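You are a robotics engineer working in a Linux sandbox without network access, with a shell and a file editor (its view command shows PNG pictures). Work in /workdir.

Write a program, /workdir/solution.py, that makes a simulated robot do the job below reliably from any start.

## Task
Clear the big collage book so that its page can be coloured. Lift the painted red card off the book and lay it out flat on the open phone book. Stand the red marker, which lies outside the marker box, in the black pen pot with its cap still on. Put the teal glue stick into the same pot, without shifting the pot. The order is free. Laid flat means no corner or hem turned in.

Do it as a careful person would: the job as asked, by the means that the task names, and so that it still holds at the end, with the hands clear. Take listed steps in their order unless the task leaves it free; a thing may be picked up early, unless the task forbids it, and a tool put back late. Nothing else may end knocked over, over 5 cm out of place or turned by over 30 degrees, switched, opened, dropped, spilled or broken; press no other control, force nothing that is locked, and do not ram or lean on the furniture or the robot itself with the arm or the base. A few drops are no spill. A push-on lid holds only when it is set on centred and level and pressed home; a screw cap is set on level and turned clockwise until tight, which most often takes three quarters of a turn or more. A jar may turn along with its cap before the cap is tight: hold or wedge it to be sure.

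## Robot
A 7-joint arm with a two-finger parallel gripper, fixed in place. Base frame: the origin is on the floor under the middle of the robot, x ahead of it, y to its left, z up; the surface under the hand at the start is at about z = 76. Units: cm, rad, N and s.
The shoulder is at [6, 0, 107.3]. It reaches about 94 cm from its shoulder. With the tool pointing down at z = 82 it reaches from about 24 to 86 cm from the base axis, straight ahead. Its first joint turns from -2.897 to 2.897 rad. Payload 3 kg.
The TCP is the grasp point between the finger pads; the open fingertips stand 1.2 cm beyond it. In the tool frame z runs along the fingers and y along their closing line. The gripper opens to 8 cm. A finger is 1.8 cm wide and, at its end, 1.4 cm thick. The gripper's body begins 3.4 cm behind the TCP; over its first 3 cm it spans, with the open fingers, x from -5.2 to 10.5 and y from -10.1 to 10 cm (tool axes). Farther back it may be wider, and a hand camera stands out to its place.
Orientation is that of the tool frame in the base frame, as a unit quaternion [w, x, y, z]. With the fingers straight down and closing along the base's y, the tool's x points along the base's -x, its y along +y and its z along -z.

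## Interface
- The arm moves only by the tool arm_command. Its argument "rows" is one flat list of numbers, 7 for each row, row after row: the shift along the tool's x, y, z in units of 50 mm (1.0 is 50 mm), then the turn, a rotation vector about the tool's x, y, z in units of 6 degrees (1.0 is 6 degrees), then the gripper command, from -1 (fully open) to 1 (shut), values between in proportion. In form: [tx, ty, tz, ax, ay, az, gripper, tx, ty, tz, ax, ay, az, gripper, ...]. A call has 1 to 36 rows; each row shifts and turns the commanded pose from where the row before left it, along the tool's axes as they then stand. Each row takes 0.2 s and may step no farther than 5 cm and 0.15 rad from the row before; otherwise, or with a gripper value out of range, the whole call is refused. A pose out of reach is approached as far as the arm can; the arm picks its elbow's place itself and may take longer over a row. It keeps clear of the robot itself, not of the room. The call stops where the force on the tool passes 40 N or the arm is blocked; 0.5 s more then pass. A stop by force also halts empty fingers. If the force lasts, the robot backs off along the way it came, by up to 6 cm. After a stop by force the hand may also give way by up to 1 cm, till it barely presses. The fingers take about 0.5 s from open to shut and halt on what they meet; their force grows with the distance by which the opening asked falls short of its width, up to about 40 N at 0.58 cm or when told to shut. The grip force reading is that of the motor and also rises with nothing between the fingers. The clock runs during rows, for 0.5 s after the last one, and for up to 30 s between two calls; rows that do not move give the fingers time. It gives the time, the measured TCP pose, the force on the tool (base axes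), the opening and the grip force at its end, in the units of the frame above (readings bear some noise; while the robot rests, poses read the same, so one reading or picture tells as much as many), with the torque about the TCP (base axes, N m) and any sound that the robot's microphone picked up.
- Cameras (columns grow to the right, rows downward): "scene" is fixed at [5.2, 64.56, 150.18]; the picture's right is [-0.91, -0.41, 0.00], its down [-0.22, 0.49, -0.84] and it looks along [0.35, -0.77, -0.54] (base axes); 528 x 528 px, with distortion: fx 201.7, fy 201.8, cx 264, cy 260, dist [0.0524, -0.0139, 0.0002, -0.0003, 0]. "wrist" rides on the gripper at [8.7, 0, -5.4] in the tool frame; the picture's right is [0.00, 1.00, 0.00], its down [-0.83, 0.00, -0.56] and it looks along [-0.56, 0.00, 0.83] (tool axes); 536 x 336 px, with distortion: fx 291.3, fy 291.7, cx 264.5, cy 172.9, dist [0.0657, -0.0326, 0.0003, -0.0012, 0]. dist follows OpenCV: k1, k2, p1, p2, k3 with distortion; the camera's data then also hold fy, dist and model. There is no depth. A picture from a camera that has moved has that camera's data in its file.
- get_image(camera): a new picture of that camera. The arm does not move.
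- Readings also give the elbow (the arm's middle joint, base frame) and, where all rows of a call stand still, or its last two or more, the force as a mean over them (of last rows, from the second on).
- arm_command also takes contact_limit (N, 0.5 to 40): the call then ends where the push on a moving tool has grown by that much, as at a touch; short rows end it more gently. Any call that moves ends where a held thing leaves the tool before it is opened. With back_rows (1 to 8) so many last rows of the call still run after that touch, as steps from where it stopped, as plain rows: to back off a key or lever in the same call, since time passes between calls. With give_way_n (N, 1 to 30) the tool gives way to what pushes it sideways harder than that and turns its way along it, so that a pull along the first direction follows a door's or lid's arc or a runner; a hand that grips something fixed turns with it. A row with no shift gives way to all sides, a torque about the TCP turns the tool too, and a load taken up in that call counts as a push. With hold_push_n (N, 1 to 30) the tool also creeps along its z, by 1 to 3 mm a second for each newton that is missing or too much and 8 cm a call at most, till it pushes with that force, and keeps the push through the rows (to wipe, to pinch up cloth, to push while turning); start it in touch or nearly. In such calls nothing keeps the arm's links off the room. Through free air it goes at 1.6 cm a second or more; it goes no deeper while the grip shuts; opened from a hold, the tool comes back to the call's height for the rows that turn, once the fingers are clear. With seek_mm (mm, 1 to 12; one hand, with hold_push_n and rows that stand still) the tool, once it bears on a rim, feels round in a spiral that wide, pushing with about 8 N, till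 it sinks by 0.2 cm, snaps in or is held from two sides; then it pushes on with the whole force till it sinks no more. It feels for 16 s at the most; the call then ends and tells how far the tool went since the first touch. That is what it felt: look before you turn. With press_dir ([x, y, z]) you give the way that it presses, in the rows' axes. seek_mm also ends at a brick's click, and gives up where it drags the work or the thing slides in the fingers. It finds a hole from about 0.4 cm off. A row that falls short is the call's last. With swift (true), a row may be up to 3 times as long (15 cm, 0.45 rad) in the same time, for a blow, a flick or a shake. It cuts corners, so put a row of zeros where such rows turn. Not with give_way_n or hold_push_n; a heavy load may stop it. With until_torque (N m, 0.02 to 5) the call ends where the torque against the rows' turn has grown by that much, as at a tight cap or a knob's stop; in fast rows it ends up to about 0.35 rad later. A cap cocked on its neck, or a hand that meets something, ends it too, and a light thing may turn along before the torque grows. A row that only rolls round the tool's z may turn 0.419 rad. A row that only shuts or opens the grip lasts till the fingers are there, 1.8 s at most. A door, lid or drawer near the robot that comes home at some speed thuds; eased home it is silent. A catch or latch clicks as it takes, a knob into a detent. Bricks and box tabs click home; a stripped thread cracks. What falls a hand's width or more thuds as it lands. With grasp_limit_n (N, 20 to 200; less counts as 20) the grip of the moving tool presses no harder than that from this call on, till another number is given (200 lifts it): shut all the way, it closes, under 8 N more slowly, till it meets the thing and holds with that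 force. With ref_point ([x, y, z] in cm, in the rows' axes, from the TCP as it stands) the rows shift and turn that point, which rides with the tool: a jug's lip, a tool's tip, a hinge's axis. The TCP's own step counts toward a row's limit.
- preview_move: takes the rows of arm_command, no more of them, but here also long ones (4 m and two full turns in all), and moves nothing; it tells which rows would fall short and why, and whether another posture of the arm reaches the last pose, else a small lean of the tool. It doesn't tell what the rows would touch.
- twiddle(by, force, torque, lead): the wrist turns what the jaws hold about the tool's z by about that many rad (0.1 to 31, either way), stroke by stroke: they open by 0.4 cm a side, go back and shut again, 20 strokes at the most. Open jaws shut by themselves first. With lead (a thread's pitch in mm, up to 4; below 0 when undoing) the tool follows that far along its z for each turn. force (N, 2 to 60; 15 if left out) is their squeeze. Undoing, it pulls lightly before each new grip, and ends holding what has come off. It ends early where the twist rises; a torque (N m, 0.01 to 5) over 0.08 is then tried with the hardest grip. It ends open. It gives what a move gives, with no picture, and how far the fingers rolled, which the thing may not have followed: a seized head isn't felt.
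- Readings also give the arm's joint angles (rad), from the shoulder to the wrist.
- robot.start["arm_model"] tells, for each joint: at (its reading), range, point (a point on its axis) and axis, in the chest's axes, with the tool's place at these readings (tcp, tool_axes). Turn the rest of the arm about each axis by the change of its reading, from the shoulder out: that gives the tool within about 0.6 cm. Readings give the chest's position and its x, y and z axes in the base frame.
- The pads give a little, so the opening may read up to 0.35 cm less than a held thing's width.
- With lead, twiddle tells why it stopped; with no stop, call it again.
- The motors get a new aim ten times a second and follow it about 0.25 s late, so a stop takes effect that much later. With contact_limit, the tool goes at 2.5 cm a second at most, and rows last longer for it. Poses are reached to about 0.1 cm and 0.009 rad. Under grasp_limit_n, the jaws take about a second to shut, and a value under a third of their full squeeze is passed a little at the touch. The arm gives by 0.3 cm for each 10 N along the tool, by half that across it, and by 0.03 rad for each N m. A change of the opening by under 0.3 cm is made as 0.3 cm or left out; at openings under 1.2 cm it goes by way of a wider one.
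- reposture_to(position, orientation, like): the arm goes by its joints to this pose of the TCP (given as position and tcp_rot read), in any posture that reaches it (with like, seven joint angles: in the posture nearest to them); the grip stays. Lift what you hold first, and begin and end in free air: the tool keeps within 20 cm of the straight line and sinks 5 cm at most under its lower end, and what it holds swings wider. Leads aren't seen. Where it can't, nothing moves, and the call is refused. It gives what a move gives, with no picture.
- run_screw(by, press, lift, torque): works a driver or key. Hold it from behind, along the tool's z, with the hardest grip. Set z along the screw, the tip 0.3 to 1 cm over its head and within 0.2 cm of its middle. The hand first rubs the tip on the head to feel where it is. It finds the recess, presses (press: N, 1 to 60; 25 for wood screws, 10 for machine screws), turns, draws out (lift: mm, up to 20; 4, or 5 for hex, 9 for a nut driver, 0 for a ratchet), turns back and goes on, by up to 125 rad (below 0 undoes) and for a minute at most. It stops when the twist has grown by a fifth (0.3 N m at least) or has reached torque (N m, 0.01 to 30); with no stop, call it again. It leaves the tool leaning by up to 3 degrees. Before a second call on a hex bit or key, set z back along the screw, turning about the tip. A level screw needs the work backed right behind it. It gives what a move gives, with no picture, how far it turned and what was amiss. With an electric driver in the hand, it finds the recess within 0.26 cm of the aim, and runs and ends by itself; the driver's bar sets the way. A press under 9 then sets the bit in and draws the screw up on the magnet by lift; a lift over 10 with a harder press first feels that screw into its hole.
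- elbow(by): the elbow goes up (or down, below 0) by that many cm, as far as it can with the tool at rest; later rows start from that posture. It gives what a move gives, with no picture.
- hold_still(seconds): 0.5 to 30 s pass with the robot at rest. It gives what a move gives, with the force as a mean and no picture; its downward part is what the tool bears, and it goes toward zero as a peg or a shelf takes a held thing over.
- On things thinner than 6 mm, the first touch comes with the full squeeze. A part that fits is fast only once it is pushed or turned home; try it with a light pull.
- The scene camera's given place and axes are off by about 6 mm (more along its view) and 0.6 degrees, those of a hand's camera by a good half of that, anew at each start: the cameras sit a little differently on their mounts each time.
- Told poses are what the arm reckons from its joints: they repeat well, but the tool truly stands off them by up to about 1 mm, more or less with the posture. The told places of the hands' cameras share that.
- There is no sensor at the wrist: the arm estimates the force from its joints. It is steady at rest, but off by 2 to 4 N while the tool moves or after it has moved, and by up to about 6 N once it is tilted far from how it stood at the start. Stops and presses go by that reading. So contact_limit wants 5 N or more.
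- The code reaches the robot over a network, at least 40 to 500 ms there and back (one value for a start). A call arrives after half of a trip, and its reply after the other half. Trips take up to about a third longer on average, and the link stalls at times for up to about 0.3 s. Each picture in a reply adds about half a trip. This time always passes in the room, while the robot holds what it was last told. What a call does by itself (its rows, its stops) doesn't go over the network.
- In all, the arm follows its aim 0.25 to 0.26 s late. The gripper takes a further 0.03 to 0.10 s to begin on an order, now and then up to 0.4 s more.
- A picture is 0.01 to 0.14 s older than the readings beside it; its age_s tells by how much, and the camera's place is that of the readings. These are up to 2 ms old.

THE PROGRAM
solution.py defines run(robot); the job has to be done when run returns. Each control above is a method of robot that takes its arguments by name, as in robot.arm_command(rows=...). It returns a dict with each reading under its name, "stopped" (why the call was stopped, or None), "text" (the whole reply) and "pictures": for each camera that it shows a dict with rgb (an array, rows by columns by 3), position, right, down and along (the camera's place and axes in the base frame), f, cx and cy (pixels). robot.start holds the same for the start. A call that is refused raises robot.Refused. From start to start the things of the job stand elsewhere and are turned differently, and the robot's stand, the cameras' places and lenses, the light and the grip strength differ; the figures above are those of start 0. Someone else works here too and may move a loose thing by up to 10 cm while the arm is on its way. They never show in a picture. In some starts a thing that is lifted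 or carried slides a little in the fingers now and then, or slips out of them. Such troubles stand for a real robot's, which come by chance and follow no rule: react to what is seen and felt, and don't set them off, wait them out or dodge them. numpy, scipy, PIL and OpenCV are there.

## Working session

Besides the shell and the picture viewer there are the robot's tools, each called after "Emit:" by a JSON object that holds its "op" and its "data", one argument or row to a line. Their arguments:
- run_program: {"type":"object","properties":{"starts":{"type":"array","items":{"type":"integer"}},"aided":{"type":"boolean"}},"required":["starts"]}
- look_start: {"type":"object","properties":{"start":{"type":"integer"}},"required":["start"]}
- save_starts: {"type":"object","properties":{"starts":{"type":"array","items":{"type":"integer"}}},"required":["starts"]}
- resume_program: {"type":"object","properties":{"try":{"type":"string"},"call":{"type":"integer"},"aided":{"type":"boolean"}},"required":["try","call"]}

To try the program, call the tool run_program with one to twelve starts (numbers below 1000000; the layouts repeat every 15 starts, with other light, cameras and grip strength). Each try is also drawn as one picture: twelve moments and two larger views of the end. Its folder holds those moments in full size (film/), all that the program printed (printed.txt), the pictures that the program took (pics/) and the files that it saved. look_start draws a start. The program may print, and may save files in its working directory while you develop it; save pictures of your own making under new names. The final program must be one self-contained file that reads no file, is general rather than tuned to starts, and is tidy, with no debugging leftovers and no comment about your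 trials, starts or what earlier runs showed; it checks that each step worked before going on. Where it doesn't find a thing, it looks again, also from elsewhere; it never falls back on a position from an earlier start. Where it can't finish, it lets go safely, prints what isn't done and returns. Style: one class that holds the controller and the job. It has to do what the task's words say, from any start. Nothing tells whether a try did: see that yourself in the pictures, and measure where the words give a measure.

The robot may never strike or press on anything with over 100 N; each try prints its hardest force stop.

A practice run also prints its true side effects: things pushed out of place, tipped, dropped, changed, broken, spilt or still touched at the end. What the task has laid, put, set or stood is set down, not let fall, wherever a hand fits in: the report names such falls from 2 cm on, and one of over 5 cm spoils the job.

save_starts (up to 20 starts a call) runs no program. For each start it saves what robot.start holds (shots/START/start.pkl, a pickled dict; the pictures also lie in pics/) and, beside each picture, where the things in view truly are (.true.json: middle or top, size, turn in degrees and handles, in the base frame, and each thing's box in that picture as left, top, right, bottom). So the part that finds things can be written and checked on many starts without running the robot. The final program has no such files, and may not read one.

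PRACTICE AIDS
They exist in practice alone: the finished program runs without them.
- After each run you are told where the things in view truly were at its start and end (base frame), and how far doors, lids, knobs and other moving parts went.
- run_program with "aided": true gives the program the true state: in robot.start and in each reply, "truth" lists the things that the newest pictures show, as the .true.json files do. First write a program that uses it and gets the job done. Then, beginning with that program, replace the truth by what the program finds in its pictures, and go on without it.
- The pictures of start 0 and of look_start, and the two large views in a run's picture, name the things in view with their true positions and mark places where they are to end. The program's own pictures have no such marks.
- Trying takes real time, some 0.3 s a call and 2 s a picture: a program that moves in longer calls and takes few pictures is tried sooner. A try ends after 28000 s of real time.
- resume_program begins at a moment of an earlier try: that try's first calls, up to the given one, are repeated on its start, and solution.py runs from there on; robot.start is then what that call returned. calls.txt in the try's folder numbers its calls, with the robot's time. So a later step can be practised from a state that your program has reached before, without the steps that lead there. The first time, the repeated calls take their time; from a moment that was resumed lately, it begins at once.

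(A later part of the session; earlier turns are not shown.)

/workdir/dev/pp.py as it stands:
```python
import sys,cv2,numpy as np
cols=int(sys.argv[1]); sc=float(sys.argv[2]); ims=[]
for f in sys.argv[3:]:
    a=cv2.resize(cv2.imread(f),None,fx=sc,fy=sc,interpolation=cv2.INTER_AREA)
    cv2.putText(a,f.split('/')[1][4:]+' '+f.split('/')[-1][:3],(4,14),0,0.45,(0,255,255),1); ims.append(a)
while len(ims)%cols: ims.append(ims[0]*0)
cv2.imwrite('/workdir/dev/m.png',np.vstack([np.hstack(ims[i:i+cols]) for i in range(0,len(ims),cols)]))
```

View /workdir/dev/m.png

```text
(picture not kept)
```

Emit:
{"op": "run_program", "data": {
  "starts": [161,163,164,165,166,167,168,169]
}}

```text
start 161: the program ran to its end; ended at 542 s after 254 calls; force stops 0; side effects: none; picture: runs/048_start161/film.png
truly, at the start (base frame, cm): painted red card middle [65.0, 38.2, 78.2], its own corners [[57.8, 48.1, 78.1], [58.0, 28.1, 78.1], [72.2, 28.3, 78.1], [72.0, 48.3, 78.1]], 100% lying open; open phone book top [65.1, 14.6, 77.0], turned -90.0 degrees; red marker middle [41.9, 55.0, 76.9], turned -87.0 degrees; teal glue stick middle [83.6, 23.8, 77.3], turned 153.0 degrees; pen pot middle [39.7, 47.5, 80.9], turned -80.0 degrees; cap of the green marker middle [52.6, 50.9, 79.0], turned -179.0 degrees; cap of the blue marker middle [54.4, 51.0, 79.0], turned 0.0 degrees; cap of the red marker middle [47.0, 55.0, 77.1], turned -87.0 degrees; cap of the orange marker middle [56.2, 51.0, 79.0], turned 1.0 degrees
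truly, at the end (base frame, cm): painted red card middle [64.8, 14.0, 77.1], its own corners [[74.8, 21.1, 77.0], [54.8, 21.1, 77.0], [54.8, 7.0, 77.0], [74.8, 6.9, 77.0]], 100% lying open; open phone book top [65.1, 14.6, 77.0], turned -90.0 degrees; red marker middle [38.1, 48.2, 82.6], turned -167.0 degrees; teal glue stick middle [39.8, 47.3, 80.9], turned -116.0 degrees; pen pot middle [39.7, 47.5, 80.9], turned -79.0 degrees; top page of the phone book middle [65.1, 14.6, 77.0], its own corners [[51.4, 24.1, 77.0], [51.1, 5.4, 77.0], [78.8, 5.1, 77.0], [79.1, 23.7, 77.0]], 100% lying open; old phone book middle [65.5, 15.5, 77.0], turned -90.0 degrees; striped paper tape middle [59.5, 2.3, 76.7], turned -90.0 degrees; quilt page of the glue book middle [65.6, 38.7, 78.1], turned to -0.0 degrees (shut 0.0, open 180.0); second page of the glue book middle [65.6, 38.7, 78.0], turned to -0.0 degrees (shut 0.0, open 180.0); third page of the glue book middle [65.6, 38.7, 77.9], turned to -0.0 degrees (shut 0.0, open 180.0); green cutting mat middle [69.8, 35.0, 76.1], turned -90.0 degrees; big glue book middle [66.2, 38.7, 77.1], turned -90.0 degrees; tuck flap of the marker box middle [61.0, 46.2, 78.8], turned to 94.0 degrees (shut 0.0, open 90.0); blue paper tape middle [76.0, -2.0, 76.7], turned -90.0 degrees; lid of the marker box middle [60.9, 47.9, 78.4], turned to 74.1 degrees (shut 0.0, open 180.0)
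truly, parts that move: quilt page of the glue book turns from 0 (shut) to 180 (open) degrees: -0 at the start, -0 to -0 on the way, -0 at the end; second page of the glue book turns from 0 (shut) to 180 (open) degrees: -0 at the start, -0 to -0 on the way, -0 at the end; third page of the glue book turns from 0 (shut) to 180 (open) degrees: -0 at the start, -0 to -0 on the way, -0 at the end; tuck flap of the marker box turns from 0 (shut) to 90 (open) degrees: 94 at the start, 94 to 94 on the way, 94 at the end; lid of the marker box turns from 0 (shut) to 180 (open) degrees: 74 at the start, 74 to 74.1 on the way, 74.1 at the end; knob of the teal glue stick turns from 0 (shut) to 720 (open) degrees: 180 at the start, 180 to 180.1 on the way, 180.1 at the end; knob of the plum glue stick turns from 0 (shut) to 720 (open) degrees: 180 at the start, 180 to 180 on the way, 180 at the end

start 163: the program ran to its end; ended at 299 s after 143 calls; force stops 0; side effects: none; picture: runs/048_start163/film.png
truly, at the start (base frame, cm): painted red card middle [65.0, 38.2, 78.2], its own corners [[57.9, 48.1, 78.1], [58.0, 28.1, 78.1], [72.2, 28.3, 78.1], [72.0, 48.2, 78.1]], 100% lying open; open phone book top [65.1, 14.6, 77.0], turned -90.0 degrees; red marker middle [42.0, 55.0, 76.9], turned -87.0 degrees; pot top [30.3, 19.2, 76.4], turned 54.0 degrees; teal glue stick middle [83.6, 23.8, 77.3], turned 153.0 degrees; pen pot middle [30.3, 19.2, 80.9], turned 54.0 degrees; striped paper tape middle [59.5, 2.3, 76.7], turned -90.0 degrees; torn snippet of cream paper middle [66.9, 7.6, 77.0], its own corners [[66.2, 8.4, 77.0], [66.0, 7.3, 77.0], [67.6, 6.9, 77.0], [67.9, 8.0, 77.0]], 100% lying open; top page of the phone book middle [65.1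, 14.6, 77.0], its own corners [[51.4, 24.0, 77.0], [51.1, 5.4, 77.0], [78.8, 5.1, 77.0], [79.1, 23.7, 77.0]], 100% lying open; old phone book middle [65.5, 15.5, 77.0], turned -90.0 degrees; blue paper tape middle [76.0, -2.0, 76.7], turned -90.0 degrees; stapler arm middle [78.9, -15.0, 79.7], turned to -0.0 degrees (shut 0.0, open 7.0)
truly, at the end (base frame, cm): painted red card middle [65.1, 14.3, 77.1], its own corners [[75.2, 21.3, 77.0], [55.2, 21.5, 77.0], [55.0, 7.4, 77.0], [75.0, 7.1, 77.0]], 100% lying open; open phone book top [65.1, 14.6, 77.0], turned -90.0 degrees; red marker middle [32.3, 19.6, 82.9], turned 113.0 degrees; pot top [30.3, 19.2, 76.4], turned 54.0 degrees; pen pot middle [30.3, 19.2, 80.9], turned 54.0 degrees; top page of the phone book middle [65.1, 14.6, 77.0], its own corners [[51.4, 24.0, 77.0], [51.1, 5.4, 77.0], [78.8, 5.1, 77.0], [79.1, 23.7, 77.0]], 100% lying open; old phone book middle [65.5, 15.5, 77.0], turned -90.0 degrees; striped paper tape middle [59.5, 2.3, 76.7], turned -90.0 degrees; quilt page of the glue book middle [65.6, 38.7, 78.1], turned to -0.0 degrees (shut 0.0, open 180.0); second page of the glue book middle [65.6, 38.7, 78.0], turned to -0.0 degrees (shut 0.0, open 180.0); third page of the glue book middle [65.6, 38.7, 77.9], turned to -0.0 degrees (shut 0.0, open 180.0); green cutting mat middle [69.8, 35.0, 76.1], turned -90.0 degrees; cap of the red marker middle [32.3, 19.6, 88.0], turned 113.0 degrees; big glue book middle [66.3, 38.7, 77.1], turned -90.0 degrees; tuck flap of the marker box middle [61.0, 46.2, 78.8], turned to 94.0 degrees (shut 0.0, open 90.0); blue paper tape middle [76.0, -2.0, 76.7], turned -90.0 degrees
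truly, parts that move: stapler arm turns from 0 (shut) to 7 (open) degrees: -0 at the start, -0 to -0 on the way, -0 at the end; quilt page of the glue book turns from 0 (shut) to 180 (open) degrees: -0 at the start, -0 to -0 on the way, -0 at the end; second page of the glue book turns from 0 (shut) to 180 (open) degrees: -0 at the start, -0 to -0 on the way, -0 at the end; third page of the glue book turns from 0 (shut) to 180 (open) degrees: -0 at the start, -0 to -0 on the way, -0 at the end; tuck flap of the marker box turns from 0 (shut) to 90 (open) degrees: 94 at the start, 94 to 94 on the way, 94 at the end; lid of the marker box turns from 0 (shut) to 180 (open) degrees: 74 at the start, 74 to 74.1 on the way, 74.1 at the end; knob of the teal glue stick turns from 0 (shut) to 720 (open) degrees: 180 at the start, 180 to 180.2 on the way, 180.2 at the end; front half of the glue book turns from 180 (shut) to 0 (open) degrees: -0 at the start, -0 to -0 on the way, -0 at the end

start 164: the program ran to its end; ended at 249 s after 137 calls; force stops 0; side effects: none; picture: runs/048_start164/film.png
truly, at the start (base frame, cm): painted red card middle [65.0, 43.2, 78.2], its own corners [[57.8, 53.1, 78.1], [58.0, 33.1, 78.1], [72.2, 33.3, 78.1], [72.0, 53.3, 78.1]], 100% lying open; open phone book top [65.1, 19.6, 77.0], turned -90.0 degrees; red marker middle [41.9, 60.0, 76.9], turned -87.0 degrees; pot top [39.7, 27.4, 76.4], turned -144.0 degrees; teal glue stick middle [83.6, 28.8, 77.3], turned 153.0 degrees; pen pot middle [39.7, 27.4, 80.9], turned -144.0 degrees; cap of the green marker middle [52.6, 55.9, 79.0], turned -179.0 degrees; cap of the red marker middle [47.0, 60.0, 77.1], turned -87.0 degrees; cap of the blue marker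 middle [54.4, 56.0, 79.0], turned 0.0 degrees; green marker middle [52.5, 61.0, 78.9], turned -179.0 degrees
truly, at the end (base frame, cm): painted red card middle [65.0, 19.2, 77.1], its own corners [[75.1, 26.1, 77.0], [55.1, 26.4, 77.0], [54.9, 12.2, 77.0], [74.9, 11.9, 77.0]], 100% lying open; open phone book top [65.1, 19.6, 77.0], turned -90.0 degrees; red marker middle [38.7, 28.8, 82.9], turned -127.0 degrees; pot top [39.7, 27.4, 76.4], turned -144.0 degrees; teal glue stick middle [39.9, 27.2, 80.9], turned 93.0 degrees; pen pot middle [39.7, 27.4, 80.9], turned -144.0 degrees; cap of the red marker middle [38.7, 28.8, 88.0], turned -127.0 degrees; top page of the phone book middle [65.1, 19.6, 77.0], its own corners [[51.4, 29.1, 77.0], [51.1, 10.4, 77.0], [78.8, 10.1, 77.0], [79.1, 28.7, 77.0]], 100% lying open; old phone book middle [65.5, 20.5, 77.0], turned -90.0 degrees; knob of the teal glue stick middle [39.9, 27.2, 84.6], turned to 180.0 degrees (shut 0.0, open 720.0); striped paper tape middle [59.5, 7.3, 76.7], turned -90.0 degrees; quilt page of the glue book middle [65.5, 43.6, 78.1], turned to -0.0 degrees (shut 0.0, open 180.0); second page of the glue book middle [65.5, 43.6, 78.0], turned to -0.0 degrees (shut 0.0, open 180.0); third page of the glue book middle [65.5, 43.6, 77.9], turned to -0.0 degrees (shut 0.0, open 180.0); green cutting mat middle [69.8, 40.0, 76.1], turned -90.0 degrees; big glue book middle [66.1, 43.7, 77.1], turned -90.0 degrees
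truly, parts that move: quilt page of the glue book turns from 0 (shut) to 180 (open) degrees: -0 at the start, -0 to -0 on the way, -0 at the end; second page of the glue book turns from 0 (shut) to 180 (open) degrees: -0 at the start, -0 to -0 on the way, -0 at the end; third page of the glue book turns from 0 (shut) to 180 (open) degrees: -0 at the start, -0 to -0 on the way, -0 at the end; tuck flap of the marker box turns from 0 (shut) to 90 (open) degrees: 94 at the start, 94 to 94 on the way, 94 at the end; lid of the marker box turns from 0 (shut) to 180 (open) degrees: 74 at the start, 74 to 74.1 on the way, 74.1 at the end; knob of the teal glue stick turns from 0 (shut) to 720 (open) degrees: 180 at the start, 180 to 180 on the way, 180 at the end; front half of the glue book turns from 180 (shut) to 0 (open) degrees: -0 at the start, -0 to -0 on the way, -0 at the end; knob of the plum glue stick turns from 0 (shut) to 720 (open) degrees: 180 at the start, 180 to 180 on the way, 180 at the end

start 165: the program ran to its end; ended at 297 s after 141 calls; force stops 0; side effects: none; picture: runs/048_start165/film.png
truly, at the start (base frame, cm): painted red card middle [70.0, 23.2, 78.2], its own corners [[62.8, 33.1, 78.1], [63.0, 13.1, 78.1], [77.2, 13.3, 78.1], [77.0, 33.2, 78.1]], 100% lying open; open phone book top [70.1, -0.4, 77.0], turned -90.0 degrees; red marker middle [47.0, 40.0, 76.9], turned -87.0 degrees; pot top [32.3, 12.5, 76.4], turned -88.0 degrees; teal glue stick middle [88.6, 8.8, 77.3], turned 153.0 degrees; pen pot middle [32.3, 12.5, 80.9], turned -88.0 degrees; cap of the green marker middle [57.6, 35.9, 79.0], turned -179.0 degrees; cap of the blue marker middle [59.4, 36.0, 79.0], turned 0.0 degrees; cap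 of the red marker middle [52.1, 40.0, 77.1], turned -87.0 degrees; cap of the orange marker middle [61.2, 36.0, 79.0], turned 1.0 degrees; green marker middle [57.5, 41.0, 78.9], turned -179.0 degrees; cap of the purple marker middle [63.2, 36.0, 79.0], turned -179.0 degrees; blue marker middle [59.3, 41.1, 79.0], turned 0.0 degrees; tuck flap of the marker box middle [66.0, 31.2, 78.8], turned to 94.0 degrees (shut 0.0, open 90.0); cap of the brown marker middle [65.0, 36.1, 79.0], turned 0.0 degrees; orange marker middle [61.1, 41.1, 78.9], turned 1.0 degrees
truly, at the end (base frame, cm): painted red card middle [69.8, -0.7, 77.1], its own corners [[79.9, 6.2, 77.0], [59.9, 6.7, 77.0], [59.6, -7.5, 77.0], [79.6, -8.0, 77.0]], 100% lying open; open phone book top [70.1, -0.4, 77.0], turned -90.0 degrees; red marker middle [31.6, 11.4, 82.5], turned -132.0 degrees; pot top [32.3, 12.5, 76.4], turned -88.0 degrees; teal glue stick middle [33.3, 12.0, 80.9], turned 136.0 degrees; pen pot middle [32.3, 12.5, 80.9], turned -88.0 degrees; top page of the phone book middle [70.1, -0.5, 77.0], its own corners [[56.4, 9.0, 77.0], [56.1, -9.6, 77.0], [83.8, -10.0, 77.0], [84.1, 8.7, 77.0]], 100% lying open; old phone book middle [70.5, 0.5, 77.0], turned -90.0 degrees; quilt page of the glue book middle [70.7, 23.6, 78.1], turned to -0.0 degrees (shut 0.0, open 180.0); second page of the glue book middle [70.7, 23.6, 78.0], turned to -0.0 degrees (shut 0.0, open 180.0); third page of the glue book middle [70.7, 23.6, 77.9], turned to -0.0 degrees (shut 0.0, open 180.0); striped paper tape middle [64.5, -12.7, 76.7], turned -90.0 degrees; green cutting mat middle [74.8, 20.0, 76.1], turned -90.0 degrees; big glue book middle [71.3, 23.7, 77.1], turned -90.0 degrees; tuck flap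 of the marker box middle [66.0, 31.2, 78.8], turned to 94.0 degrees (shut 0.0, open 90.0); cap of the red marker middle [32.0, 9.2, 87.1], turned -132.0 degrees
truly, parts that move: tuck flap of the marker box turns from 0 (shut) to 90 (open) degrees: 94 at the start, 94 to 94 on the way, 94 at the end; lid of the marker box turns from 0 (shut) to 180 (open) degrees: 74 at the start, 74 to 74.1 on the way, 74.1 at the end; quilt page of the glue book turns from 0 (shut) to 180 (open) degrees: -0 at the start, -0 to -0 on the way, -0 at the end; second page of the glue book turns from 0 (shut) to 180 (open) degrees: -0 at the start, -0 to -0 on the way, -0 at the end; third page of the glue book turns from 0 (shut) to 180 (open) degrees: -0 at the start, -0 to -0 on the way, -0 at the end; front half of the glue book turns from 180 (shut) to 0 (open) degrees: -0 at the start, -0 to -0 on the way, -0 at the end; knob of the teal glue stick turns from 0 (shut) to 720 (open) degrees: 180 at the start, 180 to 180.1 on the way, 180.1 at the end; stapler arm turns from 0 (shut) to 7 (open) degrees: -0 at the start, -0 to -0 on the way, -0 at the end

start 166: the program ran to its end; ended at 311 s after 137 calls; force stops 0; side effects: none; picture: runs/048_start166/film.png
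truly, at the start (base frame, cm): painted red card middle [65.0, 38.2, 78.2], its own corners [[57.9, 48.1, 78.1], [58.0, 28.1, 78.1], [72.2, 28.3, 78.1], [72.0, 48.2, 78.1]], 100% lying open; open phone book top [65.1, 14.6, 77.0], turned -90.0 degrees; red marker middle [42.0, 55.0, 76.9], turned -87.0 degrees; pot top [36.4, 29.1, 76.4], turned -146.0 degrees; teal glue stick middle [83.6, 23.8, 77.3], turned 153.0 degrees; pen pot middle [36.4, 29.1, 80.9], turned -146.0 degrees; striped paper tape middle [59.5, 2.3, 76.7], turned -90.0 degrees; top page of the phone book middle [65.1, 14.6, 77.0], its own corners [[51.4, 24.0, 77.0], [51.1, 5.4, 77.0], [78.8, 5.1, 77.0], [79.1, 23.7, 77.0]], 100% lying open; torn snippet of cream paper middle [66.9, 7.6, 77.0], its own corners [[66.2, 8.4, 77.0], [66.0, 7.3, 77.0], [67.6, 6.9, 77.0], [67.9, 8.0, 77.0]], 100% lying open; old phone book middle [65.5, 15.5, 77.0], turned -90.0 degrees
truly, at the end (base frame, cm): painted red card middle [64.9, 14.5, 77.1], its own corners [[75.7, 20.3, 77.0], [55.9, 22.8, 77.0], [54.1, 8.7, 77.0], [74.0, 6.3, 77.0]], 100% lying open; open phone book top [65.1, 14.6, 77.0], turned -90.0 degrees; red marker middle [37.6, 30.7, 82.6], turned 123.0 degrees; pot top [36.4, 29.1, 76.4], turned -145.0 degrees; teal glue stick middle [36.0, 29.9, 80.9], turned 91.0 degrees; pen pot middle [36.4, 29.1, 80.9], turned -145.0 degrees; top page of the phone book middle [65.1, 14.6, 77.0], its own corners [[51.4, 24.0, 77.0], [51.1, 5.4, 77.0], [78.8, 5.1, 77.0], [79.1, 23.7, 77.0]], 100% lying open; old phone book middle [65.5, 15.5, 77.0], turned -90.0 degrees; quilt page of the glue book middle [65.7, 38.7, 78.1], turned to -0.0 degrees (shut 0.0, open 180.0); striped paper tape middle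 [59.5, 2.3, 76.7], turned -90.0 degrees; second page of the glue book middle [65.7, 38.7, 78.0], turned to -0.0 degrees (shut 0.0, open 180.0); third page of the glue book middle [65.7, 38.7, 77.9], turned to -0.0 degrees (shut 0.0, open 180.0); green cutting mat middle [69.8, 35.0, 76.1], turned -90.0 degrees; big glue book middle [66.3, 38.7, 77.1], turned -90.0 degrees; cap of the red marker middle [36.4, 32.3, 87.3], turned 123.0 degrees; knob of the teal glue stick middle [35.4, 31.4, 84.2], turned to 180.0 degrees (shut 0.0, open 720.0)
truly, parts that move: quilt page of the glue book turns from 0 (shut) to 180 (open) degrees: -0 at the start, -0 to -0 on the way, -0 at the end; second page of the glue book turns from 0 (shut) to 180 (open) degrees: -0 at the start, -0 to -0 on the way, -0 at the end; third page of the glue book turns from 0 (shut) to 180 (open) degrees: -0 at the start, -0 to -0 on the way, -0 at the end; tuck flap of the marker box turns from 0 (shut) to 90 (open) degrees: 94 at the start, 94 to 94 on the way, 94 at the end; lid of the marker box turns from 0 (shut) to 180 (open) degrees: 74 at the start, 74 to 74.1 on the way, 74.1 at the end; knob of the teal glue stick turns from 0 (shut) to 720 (open) degrees: 180 at the start, 180 to 180 on the way, 180 at the end; knob of the plum glue stick turns from 0 (shut) to 720 (open) degrees: 180 at the start, 180 to 180 on the way, 180 at the end

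start 167: the program ran to its end; ended at 292 s after 156 calls; force stops 0; side effects: none; picture: runs/048_start167/film.png
truly, at the start (base frame, cm): painted red card middle [65.0, 33.2, 78.2], its own corners [[57.9, 43.1, 78.1], [58.0, 23.1, 78.1], [72.2, 23.3, 78.1], [72.0, 43.2, 78.1]], 100% lying open; open phone book top [65.1, 9.6, 77.0], turned -90.0 degrees; red marker middle [42.0, 50.0, 76.9], turned -87.0 degrees; teal glue stick middle [83.6, 18.8, 77.3], turned 153.0 degrees; pen pot middle [27.3, 40.0, 80.9], turned -16.0 degrees; striped paper tape middle [59.5, -2.7, 76.7], turned -90.0 degrees; top page of the phone book middle [65.1, 9.6, 77.0], its own corners [[51.4, 19.0, 77.0], [51.1, 0.4, 77.0], [78.8, 0.1, 77.0], [79.1, 18.7, 77.0]], 100% lying open; old phone book middle [65.5, 10.5, 77.0], turned -90.0 degrees
truly, at the end (base frame, cm): painted red card middle [64.8, 9.2, 77.1], its own corners [[74.9, 16.2, 77.0], [54.9, 16.3, 77.0], [54.8, 2.1, 77.0], [74.8, 2.0, 77.0]], 100% lying open; open phone book top [65.1, 9.6, 77.0], turned -90.0 degrees; red marker middle [27.7, 41.9, 82.9], turned -172.0 degrees; teal glue stick middle [27.6, 39.6, 80.9], turned 108.0 degrees; pen pot middle [27.3, 40.0, 80.9], turned -16.0 degrees; top page of the phone book middle [65.1, 9.6, 77.0], its own corners [[51.4, 19.0, 77.0], [51.1, 0.4, 77.0], [78.8, 0.1, 77.0], [79.1, 18.7, 77.0]], 100% lying open; old phone book middle [65.5, 10.5, 77.0], turned -90.0 degrees; quilt page of the glue book middle [65.6, 33.6, 78.1], turned to -0.0 degrees (shut 0.0, open 180.0); second page of the glue book middle [65.6, 33.6, 78.0], turned to -0.0 degrees (shut 0.0, open 180.0); third page of the glue book middle [65.6, 33.6, 77.9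], turned to -0.0 degrees (shut 0.0, open 180.0); striped paper tape middle [59.5, -2.7, 76.7], turned -90.0 degrees; green cutting mat middle [69.8, 30.0, 76.1], turned -90.0 degrees; big glue book middle [66.3, 33.7, 77.1], turned -90.0 degrees; tuck flap of the marker box middle [61.0, 41.2, 78.8], turned to 94.0 degrees (shut 0.0, open 90.0); blue paper tape middle [76.0, -7.0, 76.7], turned -90.0 degrees; lid of the marker box middle [61.0, 42.9, 78.4], turned to 74.1 degrees (shut 0.0, open 180.0)
truly, parts that move: quilt page of the glue book turns from 0 (shut) to 180 (open) degrees: -0 at the start, -0 to -0 on the way, -0 at the end; second page of the glue book turns from 0 (shut) to 180 (open) degrees: -0 at the start, -0 to -0 on the way, -0 at the end; third page of the glue book turns from 0 (shut) to 180 (open) degrees: -0 at the start, -0 to -0 on the way, -0 at the end; tuck flap of the marker box turns from 0 (shut) to 90 (open) degrees: 94 at the start, 94 to 94 on the way, 94 at the end; lid of the marker box turns from 0 (shut) to 180 (open) degrees: 74 at the start, 74 to 74.1 on the way, 74.1 at the end; knob of the teal glue stick turns from 0 (shut) to 720 (open) degrees: 180 at the start, 180 to 180 on the way, 180 at the end; knob of the plum glue stick turns from 0 (shut) to 720 (open) degrees: 180 at the start, 180 to 180 on the way, 180 at the end

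start 168: the program ran to its end; ended at 275 s after 143 calls; force stops 0; side effects: none; picture: runs/048_start168/film.png
truly, at the start (base frame, cm): painted red card middle [65.0, 33.2, 78.2], its own corners [[57.8, 43.1, 78.1], [58.0, 23.1, 78.1], [72.2, 23.3, 78.1], [72.0, 43.3, 78.1]], 100% lying open; open phone book top [65.1, 9.6, 77.0], turned -90.0 degrees; red marker middle [41.9, 50.0, 76.9], turned -87.0 degrees; pot top [31.1, 18.4, 76.4], turned 54.0 degrees; teal glue stick middle [83.6, 18.8, 77.3], turned 153.0 degrees; pen pot middle [31.1, 18.4, 80.9], turned 54.0 degrees; top page of the phone book middle [65.1, 9.6, 77.0], its own corners [[51.4, 19.1, 77.0], [51.1, 0.4, 77.0], [78.8, 0.1, 77.0], [79.1, 18.7, 77.0]], 100% lying open; striped paper tape middle [59.5, -2.7, 76.7], turned -90.0 degrees; old phone book middle [65.5, 10.5, 77.0], turned -90.0 degrees
truly, at the end (base frame, cm): painted red card middle [64.7, 9.5, 77.1], its own corners [[74.9, 16.3, 77.0], [54.9, 16.9, 77.0], [54.5, 2.7, 77.0], [74.5, 2.2, 77.0]], 100% lying open; open phone book top [65.1, 9.6, 77.0], turned -90.0 degrees; red marker middle [30.8, 16.4, 82.9], turned 98.0 degrees; pen pot middle [31.1, 18.4, 80.9], turned 54.0 degrees; top page of the phone book middle [65.1, 9.6, 77.0], its own corners [[51.4, 19.1, 77.0], [51.1, 0.4, 77.0], [78.8, 0.1, 77.0], [79.1, 18.7, 77.0]], 100% lying open; old phone book middle [65.5, 10.5, 77.0], turned -90.0 degrees; torn snippet of cream paper middle [66.9, 2.6, 77.0], its own corners [[66.3, 3.4, 77.0], [66.0, 2.3, 77.0], [67.6, 1.8, 77.0], [67.9, 2.9, 77.0]], 100% lying open; quilt page of the glue book middle [65.6, 33.7, 78.1], turned to -0.0 degrees (shut 0.0, open 180.0); second page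 of the glue book middle [65.6, 33.7, 78.0], turned to -0.0 degrees (shut 0.0, open 180.0); third page of the glue book middle [65.6, 33.7, 77.9], turned to -0.0 degrees (shut 0.0, open 180.0); green cutting mat middle [69.8, 30.0, 76.1], turned -90.0 degrees; striped paper tape middle [59.5, -2.7, 76.7], turned -90.0 degrees; big glue book middle [66.3, 33.7, 77.1], turned -90.0 degrees; cap of the red marker middle [30.8, 16.4, 88.0], turned 98.0 degrees; tuck flap of the marker box middle [61.0, 41.2, 78.8], turned to 94.0 degrees (shut 0.0, open 90.0); blue paper tape middle [76.0, -7.0, 76.7], turned -90.0 degrees
truly, parts that move: quilt page of the glue book turns from 0 (shut) to 180 (open) degrees: -0 at the start, -0 to -0 on the way, -0 at the end; second page of the glue book turns from 0 (shut) to 180 (open) degrees: -0 at the start, -0 to -0 on the way, -0 at the end; third page of the glue book turns from 0 (shut) to 180 (open) degrees: -0 at the start, -0 to -0 on the way, -0 at the end; tuck flap of the marker box turns from 0 (shut) to 90 (open) degrees: 94 at the start, 94 to 94 on the way, 94 at the end; lid of the marker box turns from 0 (shut) to 180 (open) degrees: 74 at the start, 74 to 74.1 on the way, 74.1 at the end; knob of the teal glue stick turns from 0 (shut) to 720 (open) degrees: 180 at the start, 180 to 180 on the way, 180 at the end; knob of the plum glue stick turns from 0 (shut) to 720 (open) degrees: 180 at the start, 180 to 180 on the way, 180 at the end

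start 169: the program ran to its end; ended at 282 s after 137 calls; force stops 0; side effects: none; picture: runs/048_start169/film.png
truly, at the start (base frame, cm): painted red card middle [65.0, 48.2, 78.2], its own corners [[57.8, 58.1, 78.1], [58.0, 38.1, 78.1], [72.2, 38.3, 78.1], [72.0, 58.3, 78.1]], 100% lying open; open phone book top [65.1, 24.6, 77.0], turned -90.0 degrees; red marker middle [41.9, 65.0, 76.9], turned -87.0 degrees; pot top [28.1, 29.7, 76.4], turned 25.0 degrees; teal glue stick middle [83.6, 33.8, 77.3], turned 153.0 degrees; pen pot middle [28.1, 29.7, 80.9], turned 25.0 degrees; cap of the green marker middle [52.6, 60.9, 79.0], turned -179.0 degrees; cap of the blue marker middle [54.4, 61.0, 79.0], turned 0.0 degrees; cap of the red marker middle [47.0, 65.0, 77.1], turned -87.0 degrees; cap of the orange marker middle [56.2, 61.0, 79.0], turned 1.0 degrees; cap of the purple marker middle [58.2, 61.0, 79.0], turned -179.0 degrees; green marker middle [52.5, 66.0, 78.9], turned -179.0 degrees; tuck flap of the marker box middle [61.0, 56.2, 78.8], turned to 94.0 degrees (shut 0.0, open 90.0); cap of the brown marker middle [60.0, 61.1, 79.0], turned 0.0 degrees; blue marker middle [54.3, 66.1, 79.0], turned 0.0 degrees; lid of the marker box middle [61.0, 57.9, 78.4], turned to 74.0 degrees (shut 0.0, open 180.0)
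truly, at the end (base frame, cm): painted red card middle [65.0, 24.1, 77.1], its own corners [[75.0, 31.1, 77.0], [55.1, 31.4, 77.0], [54.9, 17.2, 77.0], [74.9, 16.9, 77.0]], 100% lying open; open phone book top [65.1, 24.6, 77.0], turned -90.0 degrees; pot top [28.1, 29.7, 76.4], turned 25.0 degrees; teal glue stick middle [28.3, 29.1, 80.9], turned 108.0 degrees; pen pot middle [28.1, 29.7, 80.9], turned 25.0 degrees; top page of the phone book middle [65.1, 24.6, 77.0], its own corners [[51.4, 34.1, 77.0], [51.1, 15.4, 77.0], [78.8, 15.1, 77.0], [79.1, 33.7, 77.0]], 100% lying open; old phone book middle [65.5, 25.5, 77.0], turned -90.0 degrees; striped paper tape middle [59.5, 12.3, 76.7], turned -90.0 degrees; quilt page of the glue book middle [65.6, 48.7, 78.1], turned to -0.0 degrees (shut 0.0, open 180.0); second page of the glue book middle [65.6, 48.7, 78.0], turned to -0.0 degrees (shut 0.0, open 180.0); third page of the glue book middle [65.6, 48.7, 77.9], turned to -0.0 degrees (shut 0.0, open 180.0); green cutting mat middle [69.8, 45.0, 76.1], turned -90.0 degrees; big glue book middle [66.2, 48.7, 77.1], turned -90.0 degrees; blue paper tape middle [76.0, 8.0, 76.7], turned -90.0 degrees; tuck flap of the marker box middle [61.0, 56.2, 78.8], turned to 94.0 degrees (shut 0.0, open 90.0); knob of the teal glue stick middle [28.3, 29.1, 84.6], turned to 180.8 degrees (shut 0.0, open 720.0)
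truly, parts that move: tuck flap of the marker box turns from 0 (shut) to 90 (open) degrees: 94 at the start, 94 to 94 on the way, 94 at the end; lid of the marker box turns from 0 (shut) to 180 (open) degrees: 74 at the start, 74 to 74.1 on the way, 74.1 at the end; quilt page of the glue book turns from 0 (shut) to 180 (open) degrees: -0 at the start, -0 to -0 on the way, -0 at the end; second page of the glue book turns from 0 (shut) to 180 (open) degrees: -0 at the start, -0 to -0 on the way, -0 at the end; third page of the glue book turns from 0 (shut) to 180 (open) degrees: -0 at the start, -0 to -0 on the way, -0 at the end; knob of the teal glue stick turns from 0 (shut) to 720 (open) degrees: 180 at the start, 180 to 180.8 on the way, 180.8 at the end; front half of the glue book turns from 180 (shut) to 0 (open) degrees: -0 at the start, -0 to -0 on the way, -0 at the end; knob of the plum glue stick turns from 0 (shut) to 720 (open) degrees: 180 at the start, 180 to 180 on the way, 180 at the end
```

```bash
cd /workdir && cmp solution.py dev/final_048.py && echo same; for s in 161 163 164 165 166 167 168 169; do echo "$s [$(cat runs/048_start$s/printed.txt | head -3)] $(ls runs/048_start$s/pics | grep wrist.png | sed 's/_wrist.png//' | tr '\n' ' ')"; done; python dev/pp.py 4 0.62 $(for s in 161 163 168 169; do ls runs/048_start$s/pics/*wrist.png | tail -3 | head -2; done); cp dev/m.png dev/m1.png; python dev/pp.py 6 0.42 $(ls runs/048_start161/pics/*wrist.png | tail -n +18 | head -42)
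```

```text
same
161 [] 000 003 006 009 012 015 017 020 022 025 031 046 051 054 060 081 083 086 092 099 103 119 122 124 126 128 130 136 143 150 152 154 156 158 164 171 175 178 182 192 194 196 198 204 210 215 218 224 225 229 235 236 247 249 251 253 255 257 263 269 273 277 280 290 292 294 
163 [] 000 003 006 009 012 015 017 023 025 028 034 049 054 056 063 084 086 091 097 104 108 113 116 127 129 131 136 141 148 152 156 159 170 172 174 
164 [] 000 003 006 009 012 015 017 022 024 027 033 047 050 052 059 080 083 085 091 098 102 106 110 120 122 124 127 132 139 143 147 151 161 163 165 
165 [] 000 003 006 009 012 015 017 022 025 027 034 049 051 054 060 081 083 088 094 101 105 110 113 124 126 128 130 136 143 147 151 154 165 167 171 
166 [] 000 003 006 009 012 015 017 023 025 028 034 049 054 057 063 084 086 089 095 102 106 110 114 124 126 128 134 141 145 149 152 163 165 167 
167 [] 000 003 006 009 012 015 017 022 024 027 033 047 052 055 061 082 085 087 093 100 105 109 113 123 125 127 129 135 142 146 154 161 162 167 170 180 182 187 
168 [] 000 003 006 009 012 015 017 023 025 027 033 048 053 056 063 084 087 091 097 105 109 113 117 127 129 134 139 146 150 154 157 168 170 174 
169 [] 000 003 006 009 012 015 017 022 025 027 034 049 051 054 060 081 083 086 092 099 103 107 111 122 124 126 128 134 141 145 149 152 163 165 167 
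```

View /workdir/dev/m1.png

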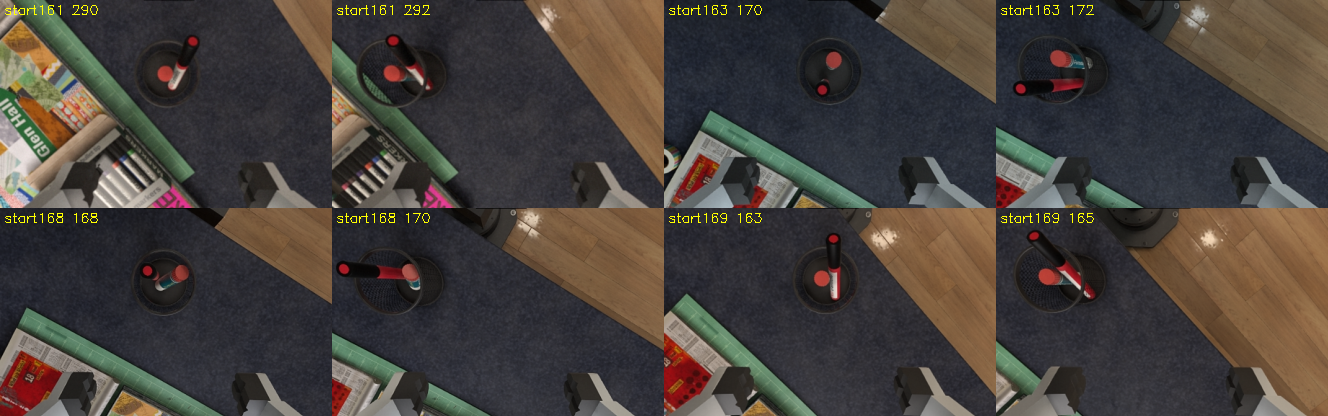

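View /workdir/dev/m.png

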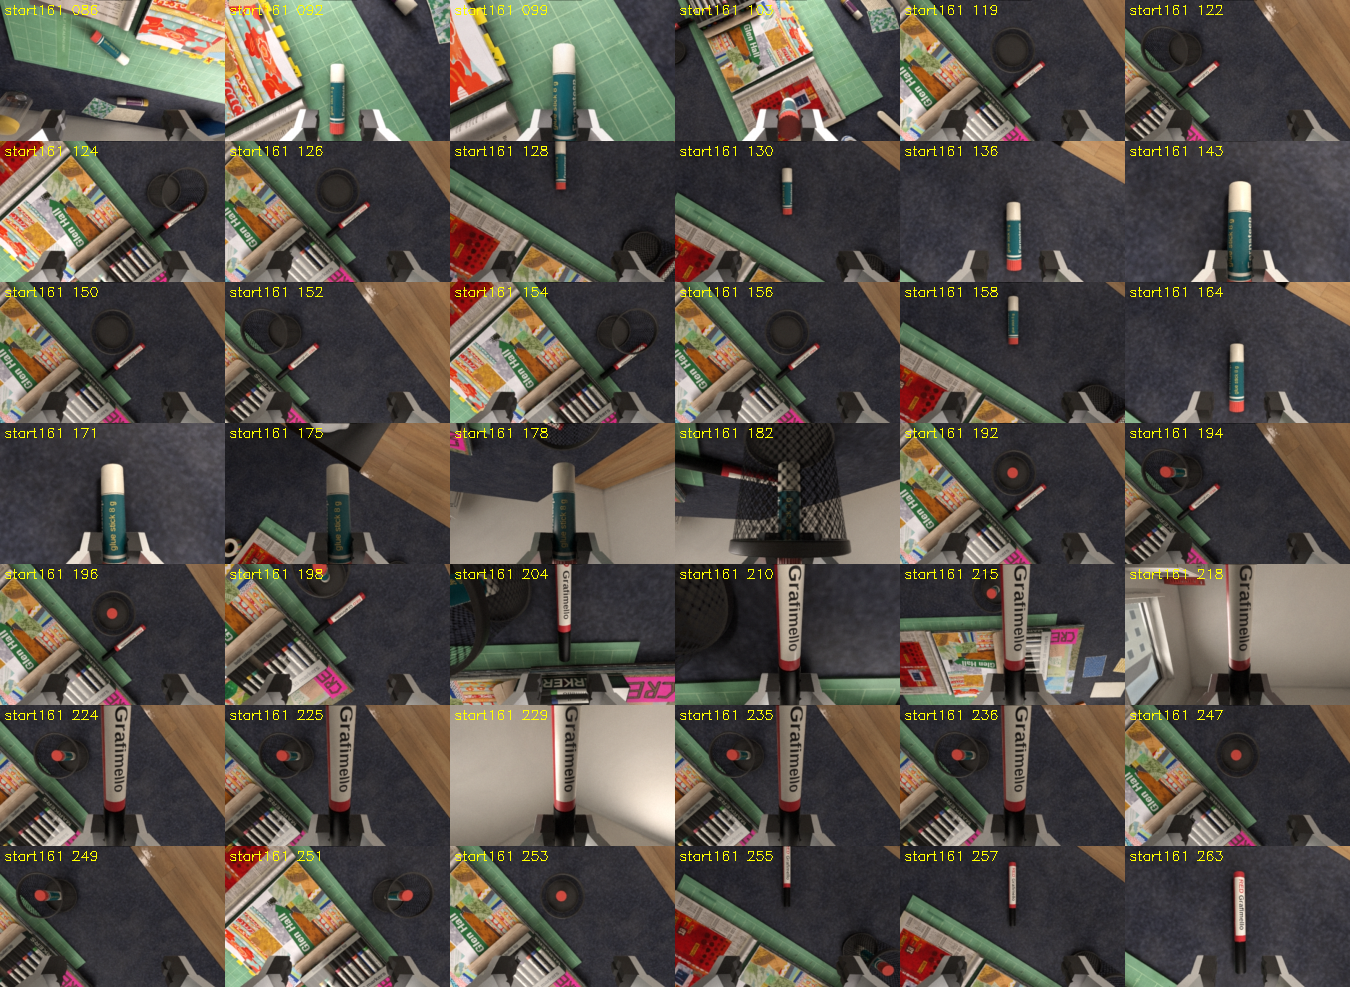

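```bash
cd /workdir && cmp solution.py dev/final_048.py && echo same && wc solution.py && ls
```

```text
same
 1131  7322 61074 solution.py
__pycache__
dev
final.py
pics
runs
shots
solution.py
src
start0
```

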